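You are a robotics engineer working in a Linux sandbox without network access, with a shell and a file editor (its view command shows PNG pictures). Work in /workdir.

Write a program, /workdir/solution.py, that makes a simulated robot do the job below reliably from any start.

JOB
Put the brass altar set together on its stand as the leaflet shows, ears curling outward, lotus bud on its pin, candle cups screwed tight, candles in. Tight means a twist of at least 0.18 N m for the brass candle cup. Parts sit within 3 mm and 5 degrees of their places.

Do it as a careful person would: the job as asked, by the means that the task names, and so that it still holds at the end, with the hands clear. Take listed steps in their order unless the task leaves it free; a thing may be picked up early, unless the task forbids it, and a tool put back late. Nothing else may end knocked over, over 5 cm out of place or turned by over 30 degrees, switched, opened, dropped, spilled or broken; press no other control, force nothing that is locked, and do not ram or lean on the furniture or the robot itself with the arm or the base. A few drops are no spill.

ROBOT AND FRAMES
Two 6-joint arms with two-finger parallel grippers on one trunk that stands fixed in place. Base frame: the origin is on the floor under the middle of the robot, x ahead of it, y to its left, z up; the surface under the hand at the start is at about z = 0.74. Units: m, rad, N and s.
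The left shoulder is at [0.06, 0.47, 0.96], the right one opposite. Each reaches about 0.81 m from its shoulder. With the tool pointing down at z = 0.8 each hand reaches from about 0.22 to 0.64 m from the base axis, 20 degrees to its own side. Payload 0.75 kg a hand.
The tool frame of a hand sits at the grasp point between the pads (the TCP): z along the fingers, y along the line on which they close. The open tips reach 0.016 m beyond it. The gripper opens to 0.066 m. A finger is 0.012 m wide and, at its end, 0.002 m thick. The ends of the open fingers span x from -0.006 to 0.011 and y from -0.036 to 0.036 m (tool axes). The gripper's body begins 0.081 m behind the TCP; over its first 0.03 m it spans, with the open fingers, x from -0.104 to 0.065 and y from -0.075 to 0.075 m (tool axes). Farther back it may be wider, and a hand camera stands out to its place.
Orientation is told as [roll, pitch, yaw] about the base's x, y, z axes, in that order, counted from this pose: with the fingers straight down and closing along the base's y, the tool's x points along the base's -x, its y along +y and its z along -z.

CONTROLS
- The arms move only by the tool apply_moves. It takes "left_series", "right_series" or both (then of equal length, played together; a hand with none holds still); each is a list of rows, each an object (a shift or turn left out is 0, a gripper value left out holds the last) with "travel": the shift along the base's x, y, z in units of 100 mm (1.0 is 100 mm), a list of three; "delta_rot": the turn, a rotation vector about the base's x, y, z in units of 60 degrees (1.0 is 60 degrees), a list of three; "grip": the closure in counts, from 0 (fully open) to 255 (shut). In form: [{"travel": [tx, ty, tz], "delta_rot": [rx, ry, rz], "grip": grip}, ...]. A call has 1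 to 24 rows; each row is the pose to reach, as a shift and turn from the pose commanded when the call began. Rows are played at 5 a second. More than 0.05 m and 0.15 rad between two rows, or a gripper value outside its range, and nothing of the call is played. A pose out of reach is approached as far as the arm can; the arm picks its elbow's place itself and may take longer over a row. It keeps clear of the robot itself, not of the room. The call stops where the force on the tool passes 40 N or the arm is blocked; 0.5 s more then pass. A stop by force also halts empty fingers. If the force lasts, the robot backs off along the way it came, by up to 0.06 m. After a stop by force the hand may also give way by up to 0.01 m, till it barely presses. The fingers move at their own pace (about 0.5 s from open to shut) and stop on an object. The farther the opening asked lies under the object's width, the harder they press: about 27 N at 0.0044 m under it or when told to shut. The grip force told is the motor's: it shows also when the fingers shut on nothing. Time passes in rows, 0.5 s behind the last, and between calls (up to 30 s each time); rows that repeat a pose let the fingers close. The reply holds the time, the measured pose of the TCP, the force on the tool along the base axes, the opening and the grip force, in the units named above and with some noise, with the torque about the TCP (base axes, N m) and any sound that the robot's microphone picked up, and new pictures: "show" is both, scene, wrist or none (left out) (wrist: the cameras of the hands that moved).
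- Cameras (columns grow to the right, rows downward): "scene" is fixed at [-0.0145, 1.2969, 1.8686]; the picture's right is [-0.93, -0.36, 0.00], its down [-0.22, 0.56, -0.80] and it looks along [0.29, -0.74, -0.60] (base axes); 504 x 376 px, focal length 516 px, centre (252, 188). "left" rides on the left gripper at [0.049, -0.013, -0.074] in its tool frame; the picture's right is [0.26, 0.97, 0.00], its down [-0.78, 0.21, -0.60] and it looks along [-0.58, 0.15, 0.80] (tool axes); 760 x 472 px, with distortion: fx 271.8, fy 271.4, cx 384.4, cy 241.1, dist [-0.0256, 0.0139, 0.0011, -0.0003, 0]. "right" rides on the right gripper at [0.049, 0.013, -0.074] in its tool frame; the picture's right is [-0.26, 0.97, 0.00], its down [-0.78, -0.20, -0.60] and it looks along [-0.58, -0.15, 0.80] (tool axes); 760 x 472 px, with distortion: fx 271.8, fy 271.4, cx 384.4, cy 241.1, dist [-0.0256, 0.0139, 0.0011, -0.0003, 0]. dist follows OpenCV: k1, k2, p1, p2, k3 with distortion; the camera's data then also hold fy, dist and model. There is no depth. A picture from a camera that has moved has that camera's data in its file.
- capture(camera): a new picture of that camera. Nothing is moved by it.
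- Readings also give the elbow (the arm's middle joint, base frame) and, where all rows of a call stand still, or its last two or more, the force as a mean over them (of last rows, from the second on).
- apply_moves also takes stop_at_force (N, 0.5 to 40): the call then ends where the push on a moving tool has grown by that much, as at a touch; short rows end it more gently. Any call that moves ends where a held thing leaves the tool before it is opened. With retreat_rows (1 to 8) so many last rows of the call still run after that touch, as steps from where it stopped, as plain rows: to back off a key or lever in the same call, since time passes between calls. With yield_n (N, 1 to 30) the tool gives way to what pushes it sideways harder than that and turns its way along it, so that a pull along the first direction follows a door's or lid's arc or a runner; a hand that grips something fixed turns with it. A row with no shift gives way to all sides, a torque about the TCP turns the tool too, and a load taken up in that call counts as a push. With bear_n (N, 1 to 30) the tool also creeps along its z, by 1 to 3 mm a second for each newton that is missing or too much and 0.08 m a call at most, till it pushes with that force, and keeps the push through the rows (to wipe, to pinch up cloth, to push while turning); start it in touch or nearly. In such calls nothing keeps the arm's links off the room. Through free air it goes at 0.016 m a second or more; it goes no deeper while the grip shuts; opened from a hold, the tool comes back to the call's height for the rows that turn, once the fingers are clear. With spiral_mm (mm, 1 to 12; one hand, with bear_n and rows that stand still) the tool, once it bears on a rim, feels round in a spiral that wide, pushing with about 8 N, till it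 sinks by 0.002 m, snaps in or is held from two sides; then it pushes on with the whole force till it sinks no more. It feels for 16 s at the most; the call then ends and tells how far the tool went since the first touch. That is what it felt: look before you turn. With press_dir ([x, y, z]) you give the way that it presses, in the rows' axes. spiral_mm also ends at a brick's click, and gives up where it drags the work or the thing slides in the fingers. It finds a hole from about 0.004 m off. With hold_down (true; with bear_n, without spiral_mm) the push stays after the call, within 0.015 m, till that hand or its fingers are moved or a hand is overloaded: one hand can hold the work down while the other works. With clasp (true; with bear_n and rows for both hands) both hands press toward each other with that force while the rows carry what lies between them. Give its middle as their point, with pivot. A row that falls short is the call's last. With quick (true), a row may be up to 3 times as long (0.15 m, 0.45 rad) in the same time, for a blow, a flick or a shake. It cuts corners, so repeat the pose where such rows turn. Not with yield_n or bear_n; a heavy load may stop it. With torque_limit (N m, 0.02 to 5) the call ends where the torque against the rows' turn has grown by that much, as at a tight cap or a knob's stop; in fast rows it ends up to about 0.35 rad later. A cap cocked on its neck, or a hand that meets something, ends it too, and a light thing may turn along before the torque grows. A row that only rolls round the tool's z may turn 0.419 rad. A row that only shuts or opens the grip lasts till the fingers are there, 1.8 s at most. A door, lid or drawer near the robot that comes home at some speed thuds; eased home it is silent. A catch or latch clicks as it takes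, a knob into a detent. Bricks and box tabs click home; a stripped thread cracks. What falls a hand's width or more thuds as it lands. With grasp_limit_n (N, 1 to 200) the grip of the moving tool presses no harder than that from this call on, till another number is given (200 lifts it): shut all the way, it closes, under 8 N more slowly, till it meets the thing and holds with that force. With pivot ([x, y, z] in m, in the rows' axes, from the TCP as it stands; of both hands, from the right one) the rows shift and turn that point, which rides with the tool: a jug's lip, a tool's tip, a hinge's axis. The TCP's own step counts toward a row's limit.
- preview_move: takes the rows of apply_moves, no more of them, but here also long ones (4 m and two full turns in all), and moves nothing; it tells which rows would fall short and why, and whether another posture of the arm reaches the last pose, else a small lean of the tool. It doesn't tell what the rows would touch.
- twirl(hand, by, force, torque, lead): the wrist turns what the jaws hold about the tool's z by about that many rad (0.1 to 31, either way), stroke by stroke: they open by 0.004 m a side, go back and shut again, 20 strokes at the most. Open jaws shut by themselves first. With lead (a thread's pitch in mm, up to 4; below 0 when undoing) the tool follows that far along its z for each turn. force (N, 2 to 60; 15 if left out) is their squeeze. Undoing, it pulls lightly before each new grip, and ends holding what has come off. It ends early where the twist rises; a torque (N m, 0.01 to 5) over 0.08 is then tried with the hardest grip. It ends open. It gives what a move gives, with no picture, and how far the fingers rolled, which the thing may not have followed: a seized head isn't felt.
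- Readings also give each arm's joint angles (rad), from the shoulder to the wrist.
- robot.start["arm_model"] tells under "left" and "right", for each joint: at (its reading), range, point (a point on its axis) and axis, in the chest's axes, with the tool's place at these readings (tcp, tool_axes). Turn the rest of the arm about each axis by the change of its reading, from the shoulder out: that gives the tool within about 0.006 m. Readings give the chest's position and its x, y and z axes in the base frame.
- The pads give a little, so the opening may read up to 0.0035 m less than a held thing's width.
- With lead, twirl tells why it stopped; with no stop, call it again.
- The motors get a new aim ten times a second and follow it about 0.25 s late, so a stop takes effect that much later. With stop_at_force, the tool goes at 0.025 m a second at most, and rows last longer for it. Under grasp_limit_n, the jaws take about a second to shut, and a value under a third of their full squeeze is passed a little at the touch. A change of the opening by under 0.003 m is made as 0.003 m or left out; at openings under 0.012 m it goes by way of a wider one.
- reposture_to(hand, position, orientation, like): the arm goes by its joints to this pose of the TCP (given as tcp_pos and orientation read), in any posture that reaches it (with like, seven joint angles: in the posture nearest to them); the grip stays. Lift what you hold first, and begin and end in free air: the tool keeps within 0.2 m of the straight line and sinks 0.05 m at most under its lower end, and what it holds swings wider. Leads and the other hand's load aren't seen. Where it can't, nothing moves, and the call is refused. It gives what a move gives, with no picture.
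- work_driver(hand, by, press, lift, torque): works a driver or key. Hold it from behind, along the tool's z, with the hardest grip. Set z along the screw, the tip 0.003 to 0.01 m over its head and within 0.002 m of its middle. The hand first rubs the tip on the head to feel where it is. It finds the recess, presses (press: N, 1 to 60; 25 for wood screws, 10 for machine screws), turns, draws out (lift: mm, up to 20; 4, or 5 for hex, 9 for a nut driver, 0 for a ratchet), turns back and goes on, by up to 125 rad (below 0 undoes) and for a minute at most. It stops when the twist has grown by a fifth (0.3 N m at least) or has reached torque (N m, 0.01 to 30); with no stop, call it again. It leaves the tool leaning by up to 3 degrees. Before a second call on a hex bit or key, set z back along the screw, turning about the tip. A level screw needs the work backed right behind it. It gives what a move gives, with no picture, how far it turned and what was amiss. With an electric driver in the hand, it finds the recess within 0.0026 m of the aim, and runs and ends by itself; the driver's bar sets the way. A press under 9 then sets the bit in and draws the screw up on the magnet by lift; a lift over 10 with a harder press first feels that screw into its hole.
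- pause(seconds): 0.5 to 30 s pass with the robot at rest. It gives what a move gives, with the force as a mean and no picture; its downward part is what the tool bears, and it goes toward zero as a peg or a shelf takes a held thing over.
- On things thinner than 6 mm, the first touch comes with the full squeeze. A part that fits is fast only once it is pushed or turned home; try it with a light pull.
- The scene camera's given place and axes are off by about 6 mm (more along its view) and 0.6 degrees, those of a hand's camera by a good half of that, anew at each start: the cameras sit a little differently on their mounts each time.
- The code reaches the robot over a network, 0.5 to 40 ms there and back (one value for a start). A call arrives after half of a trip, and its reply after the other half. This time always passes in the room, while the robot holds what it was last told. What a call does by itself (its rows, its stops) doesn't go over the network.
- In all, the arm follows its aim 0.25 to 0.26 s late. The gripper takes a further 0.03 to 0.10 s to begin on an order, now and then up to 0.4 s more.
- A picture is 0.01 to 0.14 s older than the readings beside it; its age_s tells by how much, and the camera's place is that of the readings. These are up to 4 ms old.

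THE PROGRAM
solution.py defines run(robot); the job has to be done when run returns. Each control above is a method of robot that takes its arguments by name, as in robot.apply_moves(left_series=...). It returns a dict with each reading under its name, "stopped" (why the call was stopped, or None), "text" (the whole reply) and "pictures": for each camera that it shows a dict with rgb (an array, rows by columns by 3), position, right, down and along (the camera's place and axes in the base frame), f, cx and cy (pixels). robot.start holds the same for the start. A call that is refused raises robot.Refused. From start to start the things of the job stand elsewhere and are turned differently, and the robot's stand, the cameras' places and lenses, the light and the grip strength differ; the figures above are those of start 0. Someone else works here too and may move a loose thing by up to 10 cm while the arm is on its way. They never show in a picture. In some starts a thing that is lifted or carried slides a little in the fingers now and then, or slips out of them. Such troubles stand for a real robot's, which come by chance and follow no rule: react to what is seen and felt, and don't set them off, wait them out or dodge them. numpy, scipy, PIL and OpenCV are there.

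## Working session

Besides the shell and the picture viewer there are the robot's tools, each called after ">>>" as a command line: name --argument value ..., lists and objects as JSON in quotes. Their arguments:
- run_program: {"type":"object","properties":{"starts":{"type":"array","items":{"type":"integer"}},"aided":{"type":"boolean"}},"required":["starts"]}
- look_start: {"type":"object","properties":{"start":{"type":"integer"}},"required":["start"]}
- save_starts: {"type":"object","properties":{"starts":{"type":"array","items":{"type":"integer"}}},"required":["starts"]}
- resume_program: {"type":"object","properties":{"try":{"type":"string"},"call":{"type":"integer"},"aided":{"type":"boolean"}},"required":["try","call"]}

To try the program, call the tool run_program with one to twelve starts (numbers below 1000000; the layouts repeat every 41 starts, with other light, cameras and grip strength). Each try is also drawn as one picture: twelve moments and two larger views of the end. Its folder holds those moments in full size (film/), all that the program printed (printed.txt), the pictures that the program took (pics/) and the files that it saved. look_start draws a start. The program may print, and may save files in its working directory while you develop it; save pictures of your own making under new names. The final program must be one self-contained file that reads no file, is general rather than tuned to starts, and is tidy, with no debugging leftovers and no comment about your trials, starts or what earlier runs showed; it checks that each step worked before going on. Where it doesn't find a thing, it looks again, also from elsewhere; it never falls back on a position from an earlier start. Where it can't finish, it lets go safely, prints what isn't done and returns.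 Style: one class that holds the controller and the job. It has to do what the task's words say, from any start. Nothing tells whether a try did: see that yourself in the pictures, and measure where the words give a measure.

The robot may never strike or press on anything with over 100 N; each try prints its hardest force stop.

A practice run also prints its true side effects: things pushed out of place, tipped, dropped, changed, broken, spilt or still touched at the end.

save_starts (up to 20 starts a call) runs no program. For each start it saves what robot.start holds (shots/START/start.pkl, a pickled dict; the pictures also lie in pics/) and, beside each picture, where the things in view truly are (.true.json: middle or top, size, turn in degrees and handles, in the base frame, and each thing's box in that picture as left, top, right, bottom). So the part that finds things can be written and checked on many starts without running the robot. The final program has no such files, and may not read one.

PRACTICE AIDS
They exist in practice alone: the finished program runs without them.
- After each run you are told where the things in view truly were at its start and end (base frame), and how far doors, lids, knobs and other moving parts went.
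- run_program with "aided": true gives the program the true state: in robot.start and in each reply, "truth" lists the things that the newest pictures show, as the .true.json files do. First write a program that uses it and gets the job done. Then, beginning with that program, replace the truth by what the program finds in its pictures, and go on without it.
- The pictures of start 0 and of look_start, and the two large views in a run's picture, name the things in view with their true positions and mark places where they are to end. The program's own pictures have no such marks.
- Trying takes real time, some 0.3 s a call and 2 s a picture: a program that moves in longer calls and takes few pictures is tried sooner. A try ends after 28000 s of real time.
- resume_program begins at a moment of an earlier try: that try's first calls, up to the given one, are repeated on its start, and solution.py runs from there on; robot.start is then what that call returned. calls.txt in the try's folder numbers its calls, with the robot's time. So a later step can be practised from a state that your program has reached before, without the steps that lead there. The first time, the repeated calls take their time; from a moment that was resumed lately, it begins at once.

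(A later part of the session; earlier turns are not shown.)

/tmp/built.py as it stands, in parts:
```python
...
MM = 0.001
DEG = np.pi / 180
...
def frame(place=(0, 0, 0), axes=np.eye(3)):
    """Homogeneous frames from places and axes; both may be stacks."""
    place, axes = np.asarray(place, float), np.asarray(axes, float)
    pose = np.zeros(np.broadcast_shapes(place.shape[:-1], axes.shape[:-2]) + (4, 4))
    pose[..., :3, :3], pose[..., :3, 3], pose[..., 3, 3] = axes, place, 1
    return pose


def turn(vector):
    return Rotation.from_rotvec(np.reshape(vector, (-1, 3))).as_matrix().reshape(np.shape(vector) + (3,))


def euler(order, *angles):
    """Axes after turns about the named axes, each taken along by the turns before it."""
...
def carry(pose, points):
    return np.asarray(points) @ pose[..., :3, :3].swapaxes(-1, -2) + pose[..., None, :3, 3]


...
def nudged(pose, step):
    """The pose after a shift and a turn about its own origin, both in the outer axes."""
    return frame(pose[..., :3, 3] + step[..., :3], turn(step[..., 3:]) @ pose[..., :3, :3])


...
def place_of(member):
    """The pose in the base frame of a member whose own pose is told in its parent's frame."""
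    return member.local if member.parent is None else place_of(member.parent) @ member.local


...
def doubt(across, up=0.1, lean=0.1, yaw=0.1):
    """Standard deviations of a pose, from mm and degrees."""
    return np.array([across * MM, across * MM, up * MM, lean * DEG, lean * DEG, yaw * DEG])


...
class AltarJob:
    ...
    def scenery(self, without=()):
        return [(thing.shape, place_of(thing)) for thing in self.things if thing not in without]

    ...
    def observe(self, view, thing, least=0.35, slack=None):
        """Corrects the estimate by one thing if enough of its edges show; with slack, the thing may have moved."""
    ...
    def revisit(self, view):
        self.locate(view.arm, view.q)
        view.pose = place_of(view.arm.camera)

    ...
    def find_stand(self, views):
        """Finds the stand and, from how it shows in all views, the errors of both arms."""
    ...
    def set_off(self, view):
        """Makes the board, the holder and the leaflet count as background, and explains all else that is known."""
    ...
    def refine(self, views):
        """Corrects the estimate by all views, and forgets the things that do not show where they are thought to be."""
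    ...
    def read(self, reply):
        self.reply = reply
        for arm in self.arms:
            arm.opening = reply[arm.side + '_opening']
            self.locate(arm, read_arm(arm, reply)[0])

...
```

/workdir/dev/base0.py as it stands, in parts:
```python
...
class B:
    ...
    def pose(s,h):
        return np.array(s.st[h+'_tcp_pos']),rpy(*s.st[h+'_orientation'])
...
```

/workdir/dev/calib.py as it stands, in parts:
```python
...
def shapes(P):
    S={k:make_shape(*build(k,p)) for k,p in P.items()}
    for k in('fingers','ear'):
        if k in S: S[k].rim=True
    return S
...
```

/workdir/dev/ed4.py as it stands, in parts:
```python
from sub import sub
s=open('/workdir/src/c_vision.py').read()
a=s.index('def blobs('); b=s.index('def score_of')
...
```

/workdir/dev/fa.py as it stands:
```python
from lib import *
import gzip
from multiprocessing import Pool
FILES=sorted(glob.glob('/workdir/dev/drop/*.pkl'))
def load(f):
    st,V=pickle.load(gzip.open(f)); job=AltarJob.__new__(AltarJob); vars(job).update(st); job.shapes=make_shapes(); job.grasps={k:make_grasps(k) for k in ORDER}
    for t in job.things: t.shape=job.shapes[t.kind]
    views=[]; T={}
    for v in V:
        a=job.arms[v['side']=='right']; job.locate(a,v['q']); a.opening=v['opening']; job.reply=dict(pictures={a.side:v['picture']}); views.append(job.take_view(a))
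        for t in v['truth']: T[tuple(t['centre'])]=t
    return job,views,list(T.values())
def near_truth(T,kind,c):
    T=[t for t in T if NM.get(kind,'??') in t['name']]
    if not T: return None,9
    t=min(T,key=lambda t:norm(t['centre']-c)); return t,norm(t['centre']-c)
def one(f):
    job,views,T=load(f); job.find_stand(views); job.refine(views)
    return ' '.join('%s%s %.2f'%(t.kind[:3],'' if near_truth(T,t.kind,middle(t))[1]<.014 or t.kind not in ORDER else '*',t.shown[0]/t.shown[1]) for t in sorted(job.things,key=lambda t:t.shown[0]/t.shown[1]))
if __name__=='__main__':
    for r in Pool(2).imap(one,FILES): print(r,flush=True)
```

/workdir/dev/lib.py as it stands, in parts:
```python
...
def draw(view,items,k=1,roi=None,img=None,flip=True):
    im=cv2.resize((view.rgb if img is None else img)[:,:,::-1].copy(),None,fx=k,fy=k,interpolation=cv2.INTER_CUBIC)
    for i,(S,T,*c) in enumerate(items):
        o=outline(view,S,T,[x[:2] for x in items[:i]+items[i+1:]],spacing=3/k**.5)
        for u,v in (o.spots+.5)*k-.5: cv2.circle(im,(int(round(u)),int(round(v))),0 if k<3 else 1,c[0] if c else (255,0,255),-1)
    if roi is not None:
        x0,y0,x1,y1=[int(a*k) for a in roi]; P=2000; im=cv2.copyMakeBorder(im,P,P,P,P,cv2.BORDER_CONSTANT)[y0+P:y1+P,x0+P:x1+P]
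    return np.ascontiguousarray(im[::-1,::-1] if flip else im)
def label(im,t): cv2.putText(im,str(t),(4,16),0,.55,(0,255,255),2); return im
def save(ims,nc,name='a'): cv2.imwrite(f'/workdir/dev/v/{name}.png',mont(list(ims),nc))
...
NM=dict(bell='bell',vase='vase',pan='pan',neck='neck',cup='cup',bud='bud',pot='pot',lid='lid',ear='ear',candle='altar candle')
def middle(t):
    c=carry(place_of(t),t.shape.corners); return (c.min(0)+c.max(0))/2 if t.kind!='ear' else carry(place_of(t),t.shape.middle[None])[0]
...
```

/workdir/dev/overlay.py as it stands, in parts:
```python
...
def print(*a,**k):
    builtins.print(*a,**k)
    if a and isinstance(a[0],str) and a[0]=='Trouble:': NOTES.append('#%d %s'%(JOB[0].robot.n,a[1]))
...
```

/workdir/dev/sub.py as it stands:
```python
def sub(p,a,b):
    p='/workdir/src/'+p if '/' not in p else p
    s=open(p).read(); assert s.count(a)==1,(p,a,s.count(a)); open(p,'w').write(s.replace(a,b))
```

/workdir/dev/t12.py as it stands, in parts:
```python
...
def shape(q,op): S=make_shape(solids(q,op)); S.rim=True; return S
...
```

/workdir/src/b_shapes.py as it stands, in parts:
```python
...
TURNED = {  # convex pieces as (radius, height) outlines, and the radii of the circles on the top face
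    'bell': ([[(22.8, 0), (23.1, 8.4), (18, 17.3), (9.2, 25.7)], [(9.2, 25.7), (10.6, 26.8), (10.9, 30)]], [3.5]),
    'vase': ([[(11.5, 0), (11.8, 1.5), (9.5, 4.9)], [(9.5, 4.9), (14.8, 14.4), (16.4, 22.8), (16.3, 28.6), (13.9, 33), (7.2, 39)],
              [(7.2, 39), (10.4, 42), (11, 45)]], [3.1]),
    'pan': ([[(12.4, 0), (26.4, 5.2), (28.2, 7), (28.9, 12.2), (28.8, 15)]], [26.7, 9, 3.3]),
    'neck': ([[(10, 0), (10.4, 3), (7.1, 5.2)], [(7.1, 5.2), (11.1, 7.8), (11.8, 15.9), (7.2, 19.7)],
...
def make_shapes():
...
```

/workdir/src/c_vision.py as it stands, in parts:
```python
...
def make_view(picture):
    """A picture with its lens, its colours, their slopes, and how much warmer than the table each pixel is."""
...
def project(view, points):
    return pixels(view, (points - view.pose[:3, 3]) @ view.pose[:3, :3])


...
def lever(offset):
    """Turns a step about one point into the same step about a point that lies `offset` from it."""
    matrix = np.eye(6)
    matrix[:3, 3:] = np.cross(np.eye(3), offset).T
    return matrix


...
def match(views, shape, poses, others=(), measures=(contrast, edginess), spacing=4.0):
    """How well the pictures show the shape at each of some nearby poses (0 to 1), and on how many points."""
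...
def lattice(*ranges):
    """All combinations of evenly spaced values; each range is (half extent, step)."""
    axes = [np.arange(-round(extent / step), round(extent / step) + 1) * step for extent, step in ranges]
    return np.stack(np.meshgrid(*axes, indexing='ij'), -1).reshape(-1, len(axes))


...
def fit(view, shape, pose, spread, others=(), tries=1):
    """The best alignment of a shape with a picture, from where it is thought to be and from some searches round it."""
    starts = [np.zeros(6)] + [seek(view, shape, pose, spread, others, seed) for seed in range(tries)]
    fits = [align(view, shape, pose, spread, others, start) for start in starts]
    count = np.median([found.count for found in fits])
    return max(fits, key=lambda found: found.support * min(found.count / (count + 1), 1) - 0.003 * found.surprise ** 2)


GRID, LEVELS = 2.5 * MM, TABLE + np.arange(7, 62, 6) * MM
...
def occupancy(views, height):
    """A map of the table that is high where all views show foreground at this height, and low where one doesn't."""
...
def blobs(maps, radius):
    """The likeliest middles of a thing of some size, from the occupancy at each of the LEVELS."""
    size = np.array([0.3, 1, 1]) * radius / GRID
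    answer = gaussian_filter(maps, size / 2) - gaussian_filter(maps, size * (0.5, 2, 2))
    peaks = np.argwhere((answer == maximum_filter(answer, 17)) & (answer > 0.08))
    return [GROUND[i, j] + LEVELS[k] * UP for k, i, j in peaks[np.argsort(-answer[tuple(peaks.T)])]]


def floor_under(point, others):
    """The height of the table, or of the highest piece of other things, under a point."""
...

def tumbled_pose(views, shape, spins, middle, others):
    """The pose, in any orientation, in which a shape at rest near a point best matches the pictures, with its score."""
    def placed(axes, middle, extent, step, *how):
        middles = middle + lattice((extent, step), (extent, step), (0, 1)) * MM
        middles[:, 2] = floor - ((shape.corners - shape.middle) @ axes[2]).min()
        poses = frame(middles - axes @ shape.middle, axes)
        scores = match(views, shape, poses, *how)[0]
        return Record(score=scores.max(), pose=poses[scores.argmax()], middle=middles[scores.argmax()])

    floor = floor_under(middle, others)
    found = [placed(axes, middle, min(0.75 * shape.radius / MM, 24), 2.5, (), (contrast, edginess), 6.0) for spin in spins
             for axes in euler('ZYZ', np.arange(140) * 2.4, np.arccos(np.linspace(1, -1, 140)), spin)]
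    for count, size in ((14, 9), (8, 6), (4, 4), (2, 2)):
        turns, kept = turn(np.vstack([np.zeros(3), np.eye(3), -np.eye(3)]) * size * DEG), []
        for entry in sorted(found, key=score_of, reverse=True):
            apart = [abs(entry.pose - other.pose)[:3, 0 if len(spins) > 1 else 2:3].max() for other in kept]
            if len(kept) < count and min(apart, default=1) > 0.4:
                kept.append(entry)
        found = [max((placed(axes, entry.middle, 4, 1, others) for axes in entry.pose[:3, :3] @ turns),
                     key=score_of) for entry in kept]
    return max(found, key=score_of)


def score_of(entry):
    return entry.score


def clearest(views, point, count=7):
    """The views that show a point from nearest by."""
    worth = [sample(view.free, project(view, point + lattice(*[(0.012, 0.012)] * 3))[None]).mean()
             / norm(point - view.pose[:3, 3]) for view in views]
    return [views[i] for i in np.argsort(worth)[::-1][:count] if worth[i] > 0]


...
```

```bash
cd /workdir/dev && find drop2 -size -1000k -delete; ls drop2; cat > ed7.py <<'E'
from sub import sub
s=open('/workdir/src/c_vision.py').read()
a=s.index('def tumbled_pose('); b=s.index('def score_of')
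s=s[:a]+'''def tumbled_poses(views, shape, spins, middle, others):
    """The poses, in any orientation, in which a shape at rest near a point matches the pictures best."""
    def placed(axes, middle, extent, step, *how):
        middles = middle + lattice((extent, step), (extent, step), (0, 1)) * MM
        middles[:, 2] = floor - ((shape.corners - shape.middle) @ axes[2]).min()
        poses = frame(middles - axes @ shape.middle, axes)
        scores = match(views, shape, poses, *how)[0]
        return Record(score=scores.max(), pose=poses[scores.argmax()], middle=middles[scores.argmax()])

    floor = floor_under(middle, others)
    found = [placed(axes, middle, min(0.75 * shape.radius / MM, 24), 2.5) for spin in spins
             for axes in euler('ZYZ', np.arange(140) * 2.4, np.arccos(np.linspace(1, -1, 140)), spin)]
    for count, size in ((16, 9), (12, 6), (10, 4), (8, 3)):
        turns, kept = turn(np.vstack([np.zeros(3), np.eye(3), -np.eye(3)]) * size * DEG), []
        for entry in sorted(found, key=score_of, reverse=True):
            apart = [abs(entry.pose - other.pose)[:3, 0 if len(spins) > 1 else 2:3].max() for other in kept]
            if len(kept) < count and min(apart, default=1) > 0.4:
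                kept.append(entry)
        found = [max((placed(axes, entry.middle, 4, 1, others) for axes in entry.pose[:3, :3] @ turns), key=score_of)
                 for entry in kept]
    return found


'''+s[b:]
open('/workdir/src/c_vision.py','w').write(s)
E
python3 ed7.py; cat > fd.py <<'E'
from fa import *
F2=sorted(glob.glob('/workdir/dev/drop2/*.pkl'))
def prep(f):
    job,views,T=load(f); V=pickle.load(gzip.open(f))[1]; G={}
    for v,w in zip(V,views):
        if 'of' in v: G.setdefault(tuple(v['of']['centre']),(v['of'],[]))[1].append(w)
    views=views[:18]; job.find_stand(views); job.refine(views)
    for v in views: job.set_off(v)
    for t,close in G.values():
        for v in close:
            job.revisit(v)
            for x in job.things:
                if norm(place_of(x)[:3,3]-v.pose[:3,3])<.4: job.observe(v,x)
            job.set_off(v)
    return job,views,list(G.values())
def one(f):
    job,views,G=prep(f); maps=np.array([occupancy(views,l) for l in LEVELS]); R=[]
    for t,close in G:
        kind=[k for k in NM if NM[k] in t['name']][0]; shape=job.shapes[kind]; B=blobs(maps,shape.halves[:,1].max())
        i=np.argmin([norm(b-t['centre']) for b in B])
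        if norm(B[i]-t['centre'])>.035 or any(norm(middle(x)-t['centre'])<.012 for x in job.things): print('skip',t['name'],t['tilt'],norm(B[i]-t['centre'])); continue
        H=tumbled_poses(clearest(views+close,B[i]),shape,np.arange(0,1 if kind in TURNED else 360 if kind=='ear' else 180,30)*DEG,B[i],job.scenery())
        near=clearest(views+close,B[i])
        R.append(Record(kind=kind,truth=t,rank=i,H=H,views=[Record(pic=dict(rgb=v.rgb,f=v.focal[0],fy=v.focal[1],cx=v.centre[0],cy=v.centre[1],dist=v.lens),pose=v.pose,free=v.free.astype(np.uint8),fg=(v.foreground*255).astype(np.uint8)) for v in near],others=[(x.kind,place_of(x)) for x in job.things],nclose=len(close)))
    pickle.dump(R,open(f.replace('drop2/','hyp_'),'wb'))
if __name__=='__main__': Pool(2).map(one,F2,1)
E
cat > fe.py <<'E'
from lib import *
from multiprocessing import Pool
S=make_shapes()
def cases(f):
    for r in pickle.load(open(f,'rb')):
        V=[]
        for v in r.views:
            w=make_view(v.pic); w.pose=v.pose; w.free=v.free.astype(np.float32); w.foreground=v.fg.astype(np.float32)/255; V.append(w)
        r.V=V; r.O=[(S[k],T) for k,T in r.others]; yield r; del r.V
def tilt(T): return np.degrees(np.arccos(np.clip(T[2,2],-1,1)))
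def one(f):
    out=[];ims=[]
    for r in cases(f):
        sh=S[r.kind]
        for h in r.H:
            root=lever(-h.pose[:3,:3]@sh.middle)*doubt(1.5,1.5,4,4)
            h.F=[fit(v,sh,h.pose,root@root.T,r.O) for v in r.V[:5]]; h.s=sum(f.support*f.count for f in h.F)/sum(f.count+1 for f in h.F)
        H=sorted(r.H,key=lambda h:-h.s)
        out.append('%s t%d r%d c%d: '%(r.kind,r.truth['tilt'],r.rank,r.nclose)+' | '.join('%.0f %.2f/%.2f%s'%(tilt(h.pose),h.s,h.score,' F' if h.pose[:3,2]@H[0].pose[:3,2]<-.9 else '') for h in H[:3]))
        for v,f in list(zip(r.V,H[0].F))[:2]:
            T=nudged(H[0].pose,f.step); m=carry(T,sh.middle[None]); u=project(v,m)[0]; q=int(sh.radius*380/norm(m-v.pose[:3,3]))
            ims.append(label(cv2.resize(draw(v,[(sh,T)],3,(u[0]-q,u[1]-q,u[0]+q,u[1]+q)),(150,150),interpolation=cv2.INTER_AREA),r.kind))
    return out,ims
if __name__=='__main__':
    I=[]
    for o,ims in Pool(2).imap(one,sorted(glob.glob('hyp_*.pkl'))): print('\n'.join(o)); I+=ims
    save(I,10)
E
time OMP_NUM_THREADS=1 python3 fd.py; time OMP_NUM_THREADS=1 python3 fe.py
```

```text
63304.pkl
63316.pkl
63421.pkl
neck t0 r2 c4: 22 0.35/0.25 | 160 0.33/0.24 F | 16 0.31/0.27
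vase t90 r1 c4: 94 0.63/0.68 | 88 0.46/0.60 F | 126 0.34/0.37
pan t169 r16 c4: 169 0.68/0.67 | 164 0.52/0.39 | 9 0.38/0.42 F
neck t0 r1 c4: 0 0.61/0.75 | 179 0.46/0.70 F | 157 0.41/0.44 F
pot t90 r0 c4: 92 0.38/0.45 | 97 0.22/0.19 F | 169 0.16/0.15
bud t0 r5 c4: 5 0.57/0.58 | 24 0.41/0.41 | 56 0.37/0.35
cup t0 r0 c4: 5 0.61/0.62 | 163 0.30/0.43 F | 164 0.28/0.39 F
bell t120 r0 c4: 120 0.67/0.79 | 60 0.31/0.42 F | 32 0.24/0.36
vase t90 r5 c4: 90 0.59/0.55 | 94 0.42/0.49 F | 69 0.35/0.39 F
neck t0 r2 c4: 0 0.67/0.79 | 180 0.52/0.71 F | 96 0.26/0.39
pan t0 r0 c4: 0 0.59/0.72 | 160 0.58/0.49 F | 156 0.57/0.47 F
neck t0 r1 c4: 2 0.59/0.69 | 174 0.44/0.64 F | 147 0.34/0.42
bud t0 r5 c4: 160 0.29/0.33 | 136 0.27/0.25 | 166 0.26/0.33
cup t88 r2 c4: 89 0.53/0.61 | 90 0.40/0.47 F | 82 0.30/0.28
pan t180 r0 c4: 180 0.76/0.91 | 157 0.70/0.42 | 17 0.30/0.44 F
neck t90 r0 c4: 93 0.67/0.60 | 90 0.64/0.64 F | 66 0.50/0.47 F
ear t90 r14 c4: 93 0.60/0.62 | 94 0.59/0.36 | 75 0.56/0.40
bell t0 r1 c4: 0 0.70/0.87 | 21 0.58/0.35 | 31 0.40/0.31
neck t90 r2 c4: 93 0.59/0.50 | 88 0.56/0.49 F | 111 0.49/0.35 F
ear t11 r4 c4: 57 0.23/0.23 | 20 0.21/0.19 | 152 0.21/0.20
lid t0 r3 c4: 1 0.70/0.61 | 0 0.70/0.67 | 0 0.33/0.20
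bud t114 r0 c4: 116 0.56/0.62 | 81 0.43/0.50 | 54 0.36/0.51 F
cup t88 r9 c4: 85 0.53/0.43 | 85 0.40/0.30 F | 121 0.28/0.22find: cannot delete ‘drop2’: Directory not empty

real	6m40.632s
user	9m50.545s
sys	0m2.791s

real	0m30.904s
user	0m43.240s
sys	0m1.517s
```

View /workdir/dev/v/a.png

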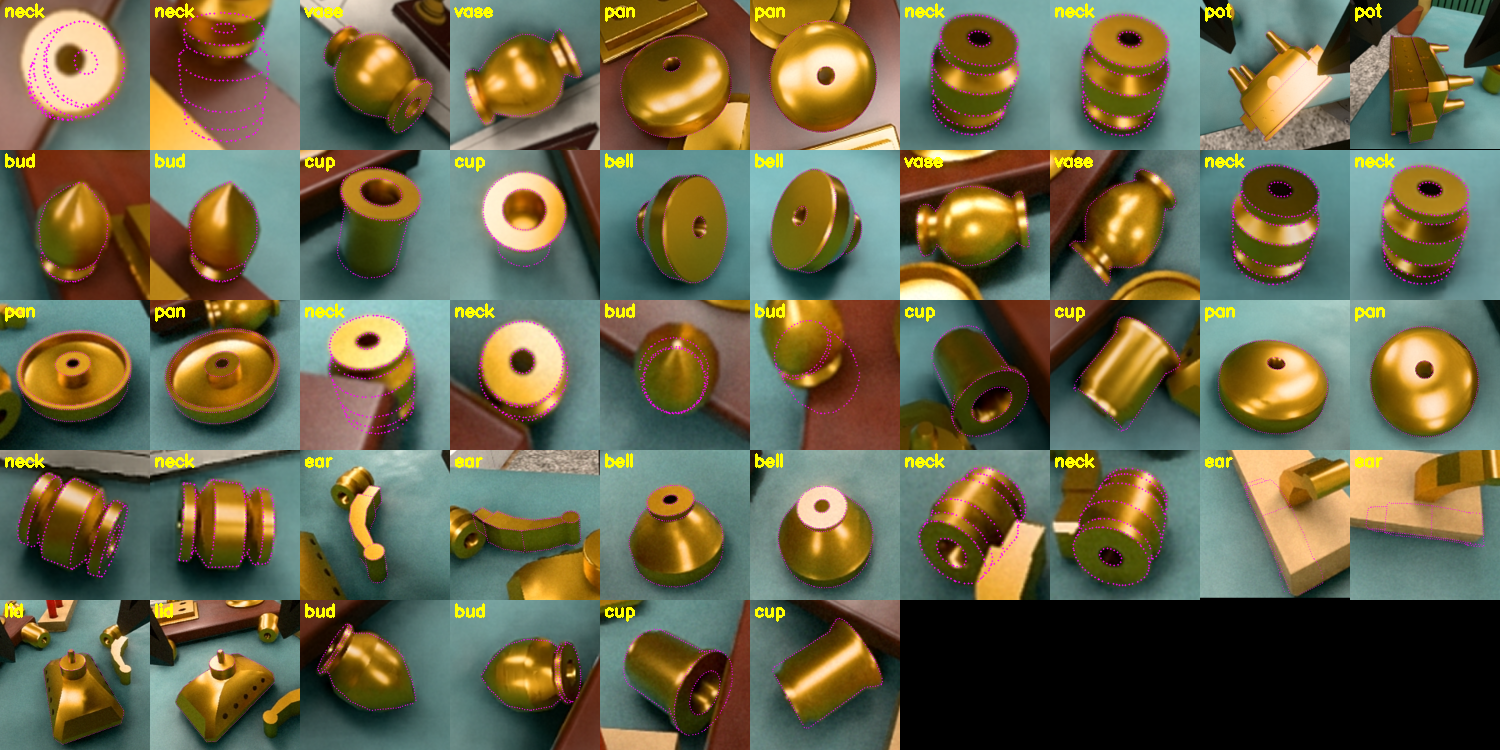

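```bash
cd /workdir && for r in 034_start50 036_start47; do grep -v '^$' runs/$r/printed.txt | grep -A7 'PICK ear' | cut -c1-210; done; grep -v '^$' runs/033_start13/printed.txt | grep -A16 'PICK ear' | cut -c1-170 | grep -v swing | sed -n 1,32p
```

```text
PICK ear right at [ 347.2 -383.2] cost 0.9 tilt 31 head 84 -> seat [480.4 -41.4]
    grip #136 open 31.6 force 0.0
  look #138 ear sup 0.69 n90 sur 1.2 step [ 0.1 -0.7  0.5  0.4  0.3 -0.7] | stand  | at [ 347.3 -383.9   20.1] lean 1.3 true [ 346. -395.] z[ 4. 64.] tilt 3 yaw -96.0 
  look #140 ear sup 0.69 n104 sur 1.8 step [-0.1 -0.2  0.7  0.1  0.5 -0.4] | stand  | at [ 347.1 -384.    20.4] lean 1.4 true [ 346. -395.] z[ 4. 64.] tilt 3 yaw -96.0 
    grip #145 open 15.4 force 26.1
  look #148 ear sup 0.67 n68 sur 0.6 step [0.3 0.4 0.3 1.  0.1 0. ] | stand  | at [ 345.9 -384.3   63.8] lean 2.3 true [ 345. -396.] z[ 47. 108.] tilt 3 yaw -96.0 bad holder:0.29
PICK bell right at [ 309.5 -484.7] cost 2.2 tilt 30 head 105 -> seat [ 480.  -127.8]
    grip #159 open 62.6 force 0.1
PICK ear right at [ 299.6 -370.4] cost 1.2 tilt 31 head 89 -> seat [476.  -39.8]
    grip #177 open 31.9 force 0.1
  look #179 ear sup 0.73 n73 sur 0.7 step [-0.  -0.6  0.3  0.   0.2  0. ] | stand  | at [ 299.6 -370.9   20. ] lean 1.2 true [ 304. -383.] z[ 4. 64.] tilt 3 yaw -91.0 bad vase:0.03
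  look #181 ear sup 0.71 n96 sur 1.2 step [ 0.  -0.2  0.6  0.1  0.3  0. ] | stand  | at [ 299.5 -371.    20.2] lean 1.4 true [ 304. -383.] z[ 4. 64.] tilt 3 yaw -91.0 bad vase:0.02
    grip #184 open 15.6 force 22.7
  look #187 ear sup 0.68 n55 sur 0.9 step [ 0.4  0.4 -0.7 -1.4  0.  -0.3] | stand  | at [ 298.  -370.8   63. ] lean 1.5 true [ 302. -383.] z[ 48. 108.] tilt 1 yaw -91.0 bad holder:0.29 vase:0.03
the bell has slipped | neck h65:d39 z12 t90 | cup h181: | vase h63:d294 z-677 t76 | pan h182:d57 z8 t180 | bud h96:d59 z13 t114 | neck h182:d189 z12 t90 | ear h74:d28 z37 t11
PICK ear right at [ 518.1 -337.1] cost 1.6 tilt 15 head 166 -> seat [478.9   5.7]
    grip #807 open 27.4 force 0.0
    glide #808 z 72.0 err [-2.1  0.7 -2.2  0.1  0.3 -0. ] F [ 7.2  2.3 -2.2] lags 0.01/0.01 -0.30/-0.23
  look #809 ear sup 0.00 n119 sur 0.0 step [ 0. -0.  0.  0. -0. -0.] | stand 0.58 0.8 | at [ 518.1 -337.1    8. ] lean 90.0 true [ 504. -393.] z[ 0. 16.] tilt 90 yaw 90.0
Trouble: the ear is not where it was
--
PICK ear right at [ 485.9 -407.5] cost 1.6 tilt 15 head -159 -> seat [479.5   5.2]
    grip #852 open 27.0 force 0.3
    glide #853 z 72.0 err [-0.2 -0.2 -1.3  0.1 -0.  -0. ] F [ 5.2  1.4 -1.4] lags -0.04/0.07 0.04/-0.02
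  look #854 ear sup 0.69 n117 sur 0.7 step [ 0.3 -0.5  0.6 -0.   0.  -0. ] | stand 0.00 0.0 | at [ 486.2 -407.8    8. ] lean 90.0 true [ 504. -393.] z[ 0. 16.] tilt 90 ya
    glide #855 z 42.8 err [ 0.1  0.3  1.4 -0.1 -0.1  0.1] F [1.5 0.7 0.7] lags 0.03/0.10 0.00/-0.04
  look #856 ear sup 0.65 n155 sur 0.4 step [-0.2  0.2  0.3 -0.   0.  -0. ] | stand 0.00 0.0 | at [ 485.9 -407.6    8. ] lean 90.0 true [ 504. -393.] z[ 0. 16.] tilt 90 ya
    glide #857 z 26.1 err [ 0.8  0.1  0.6 -0.  -0.1 -0.2] F [ 0.7 -0.4  0.3] lags 0.02/0.10 0.07/-0.01
    glide #858 z 18.9 err [ 0.3  0.1 -0.4 -0.   0.3  0.2] F [ 0.7 -0.3  1.2] lags -0.04/0.07 0.21/0.03
    grip #859 open 9.6 force 25.8
    glide #860 z 36.1 err [1.  0.2 0.  0.1 0.3 0.1] F [ 0.2 -0.5 -3. ] lags 0.00/0.00 0.00/0.00
    glide #861 z 63.1 err [-0.2 -0.8 -0.6 -0.1 -0.  -0. ] F [ 5.6  0.7 -2.8] lags 0.00/-0.00 -0.08/-0.04
  look #862 ear sup 0.71 n100 sur 0.8 step [-0.   0.2  1.1 -0.5  1.1  0.5] | stand 0.74 0.3 | at [ 485.9 -408.7   53.4] lean 91.1 true [ 504. -394.] z[44. 60.] tilt 90 ya
--
PICK ear right at [ 365.1 -394.1] cost 1.8 tilt 1 head 102 -> seat [478.6 -91.6]
    grip #939 open 31.6 force 0.0
    glide #940 z 102.5 err [ 0.4 -0.9 -0.1 -0.  -0.1  0.1] F [-0.9 -0.7 -0.8] lags 0.08/0.06 -0.16/-0.00
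  look #941 ear sup 0.74 n106 sur 1.1 step [-0.1 -0.6  0.6  0.3  0.1 -0.1] | stand 0.00 0.0 | at [ 365.  -394.7   20.2] lean 1.5 true [ 369. -405.] z[ 4. 64.] tilt 3 yaw 
    glide #942 z 72.3 err [-0.5  0.5 -0.8  0.   0.2 -0. ] F [0.  1.2 0.9] lags 0.02/0.03 -0.14/0.01
  look #943 ear sup 0.64 n137 sur 1.0 step [ 0.   0.1  0.5 -0.2  0.2 -0.1] | stand 0.00 0.0 | at [ 364.9 -394.6   20.3] lean 1.4 true [ 369. -405.] z[ 4. 64.] tilt 3 yaw 
    glide #944 z 55.2 err [ 0.   0.6  0.3 -0.   0.3 -0.3] F [ 1.4 -0.1  1.7] lags -0.02/0.02 -0.04/0.05
    glide #945 z 47.7 err [ 0.  -0.3  0.3 -0.3 -0.   0.1] F [ 0.  -0.3  1.7] lags -0.01/0.02 -0.04/0.05
    grip #946 open 15.2 force 26.4
    glide #947 z 65.5 err [ 0.8  0.3 -0.5 -0.  -0.2  0.1] F [ 0.2 -1.2 -4.1] lags 0.00/0.00 0.00/0.00
    glide #948 z 92.5 err [ 0.5  0.6 -0.4  0.1 -0.2  0.1] F [ 0.5  0.1 -3.4] lags -0.04/0.02 -0.01/0.01
  look #949 ear sup 0.65 n122 sur 0.5 step [ 0.3 -0.1  0.1  0.8 -0.1 -0.3] | stand 0.00 0.0 | at [ 366.1 -393.9   65.3] lean 2.3 true [ 370. -405.] z[ 48. 109.] tilt 3 ya
```

```bash
cd /workdir && grep -H 'look.* ear .* 6[0-9]\.[0-9]\] lean' runs/0[23]*/printed.txt | awk -F: '!s[$1]++' | sed 's/sup.*| at/ /; s/printed.txt//' | cut -c1-150; python3 - <<'E'
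import cv2,numpy as np,glob,json
d='runs/036_start47/pics/'
F=[f for f in sorted(glob.glob(d+'*_right.json')) if np.linalg.norm(np.array(json.load(open(f))['position'])[:2]-[.29,-.46])<.05 and json.load(open(f))['position'][2]<.92]
print(F)
cv2.imwrite('dev/v/a.png',np.hstack([cv2.imread(f[:-4]+'png')[::-1,::-1][:,130:630] for f in F[1:3]]))
E
```

```text
runs/024_start1/:  look #898 ear   [ 253.6 -400.3   66.8] lean 2.4 true [ 265. -410.] z[ 51. 112.] tilt 3 yaw -84.0 
runs/025_start1/:  look #874 ear   [ 252.7 -401.    65.3] lean 1.6 true [ 262. -410.] z[ 48. 109.] tilt 3 yaw -84.0 
runs/033_start13/:  look #949 ear   [ 366.1 -393.9   65.3] lean 2.3 true [ 370. -405.] z[ 48. 109.] tilt 3 yaw -87.0 
runs/033_start2/:  look #978 ear   [ 226.8 -398.9   64.4] lean 1.8 true [ 236. -411.] z[ 49. 108.] tilt 1 yaw -96.0 
runs/034_start50/:  look #148 ear   [ 345.9 -384.3   63.8] lean 2.3 true [ 345. -396.] z[ 47. 108.] tilt 3 yaw -96.0 bad holder:0.29
[]Traceback (most recent call last):
  File "<stdin>", line 5, in <module>
    return _nx.concatenate(arrs, 1, dtype=dtype, casting=casting)
           ~~~~~~~~~~~~~~~^^^^^^^^^^^^^^^^^^^^^^^^^^^^^^^^^^^^^^^
ValueError: need at least one array to concatenate
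```

```bash
cd /workdir && python3 - <<'E'
import cv2,numpy as np,glob,json
d='runs/036_start47/pics/'
P={f:np.array(json.load(open(f))['position']) for f in sorted(glob.glob(d+'*_right.json'))}
F=[f for f,p in P.items() if np.linalg.norm(p[:2]-[.29,-.46])<.1 and p[2]<.95]
print([(f[-14:],P[f]) for f in F])
cv2.imwrite('dev/v/a.png',np.hstack([cv2.imread(f[:-4]+'png')[::-1,::-1][:,130:630] for f in F[1:3]]))
E
grep -h 'PICK ear' runs/024_start1/printed.txt runs/025_start1/printed.txt runs/033_start2/printed.txt | cut -c1-100 | head
```

```text
[('206_right.json', array([ 0.3138, -0.4076,  0.9172])), ('208_right.json', array([ 0.3137, -0.3945,  0.891 ])), ('215_right.json', array([ 0.3136, -0.3795,  0.9137])), ('398_right.json', array([ 0.3689, -0.4191,  0.8822]))]
PICK ear right at [ 251.8 -402.5] cost 2.3 tilt 1 head 125 -> seat [475.4 -94.6]
PICK ear right at [ 287.5 -162.4] cost 1.5 tilt 0 head -119 -> relay [270.  60.]
PICK ear left at [271.5  62.3] cost 1.1 tilt 15 head 112 -> seat [477.8   2.2]
PICK ear right at [ 251.8 -402.5] cost 2.3 tilt 1 head 125 -> seat [475.3 -94.9]
PICK ear right at [ 287.5 -162.4] cost 1.5 tilt 0 head -117 -> relay [270.  60.]
PICK ear left at [271.3  61.4] cost 1.1 tilt 15 head 113 -> seat [477.7   1.9]
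PICK ear right at [ 458.7 -267.8] cost 3.0 tilt 15 head -145 -> seat [426.9  53.8]
PICK ear right at [ 249.7 -130.2] cost 3.2 tilt 15 head -139 -> seat [426.7  54.8]
PICK ear right at [ 226.3 -398. ] cost 9.8 tilt 50 head 151 -> relay [ 232.3 -342.3]
PICK ear right at [553.4 -77.4] cost 9.8 tilt 45 head 78 -> relay [ 232.4 -341.8]
```

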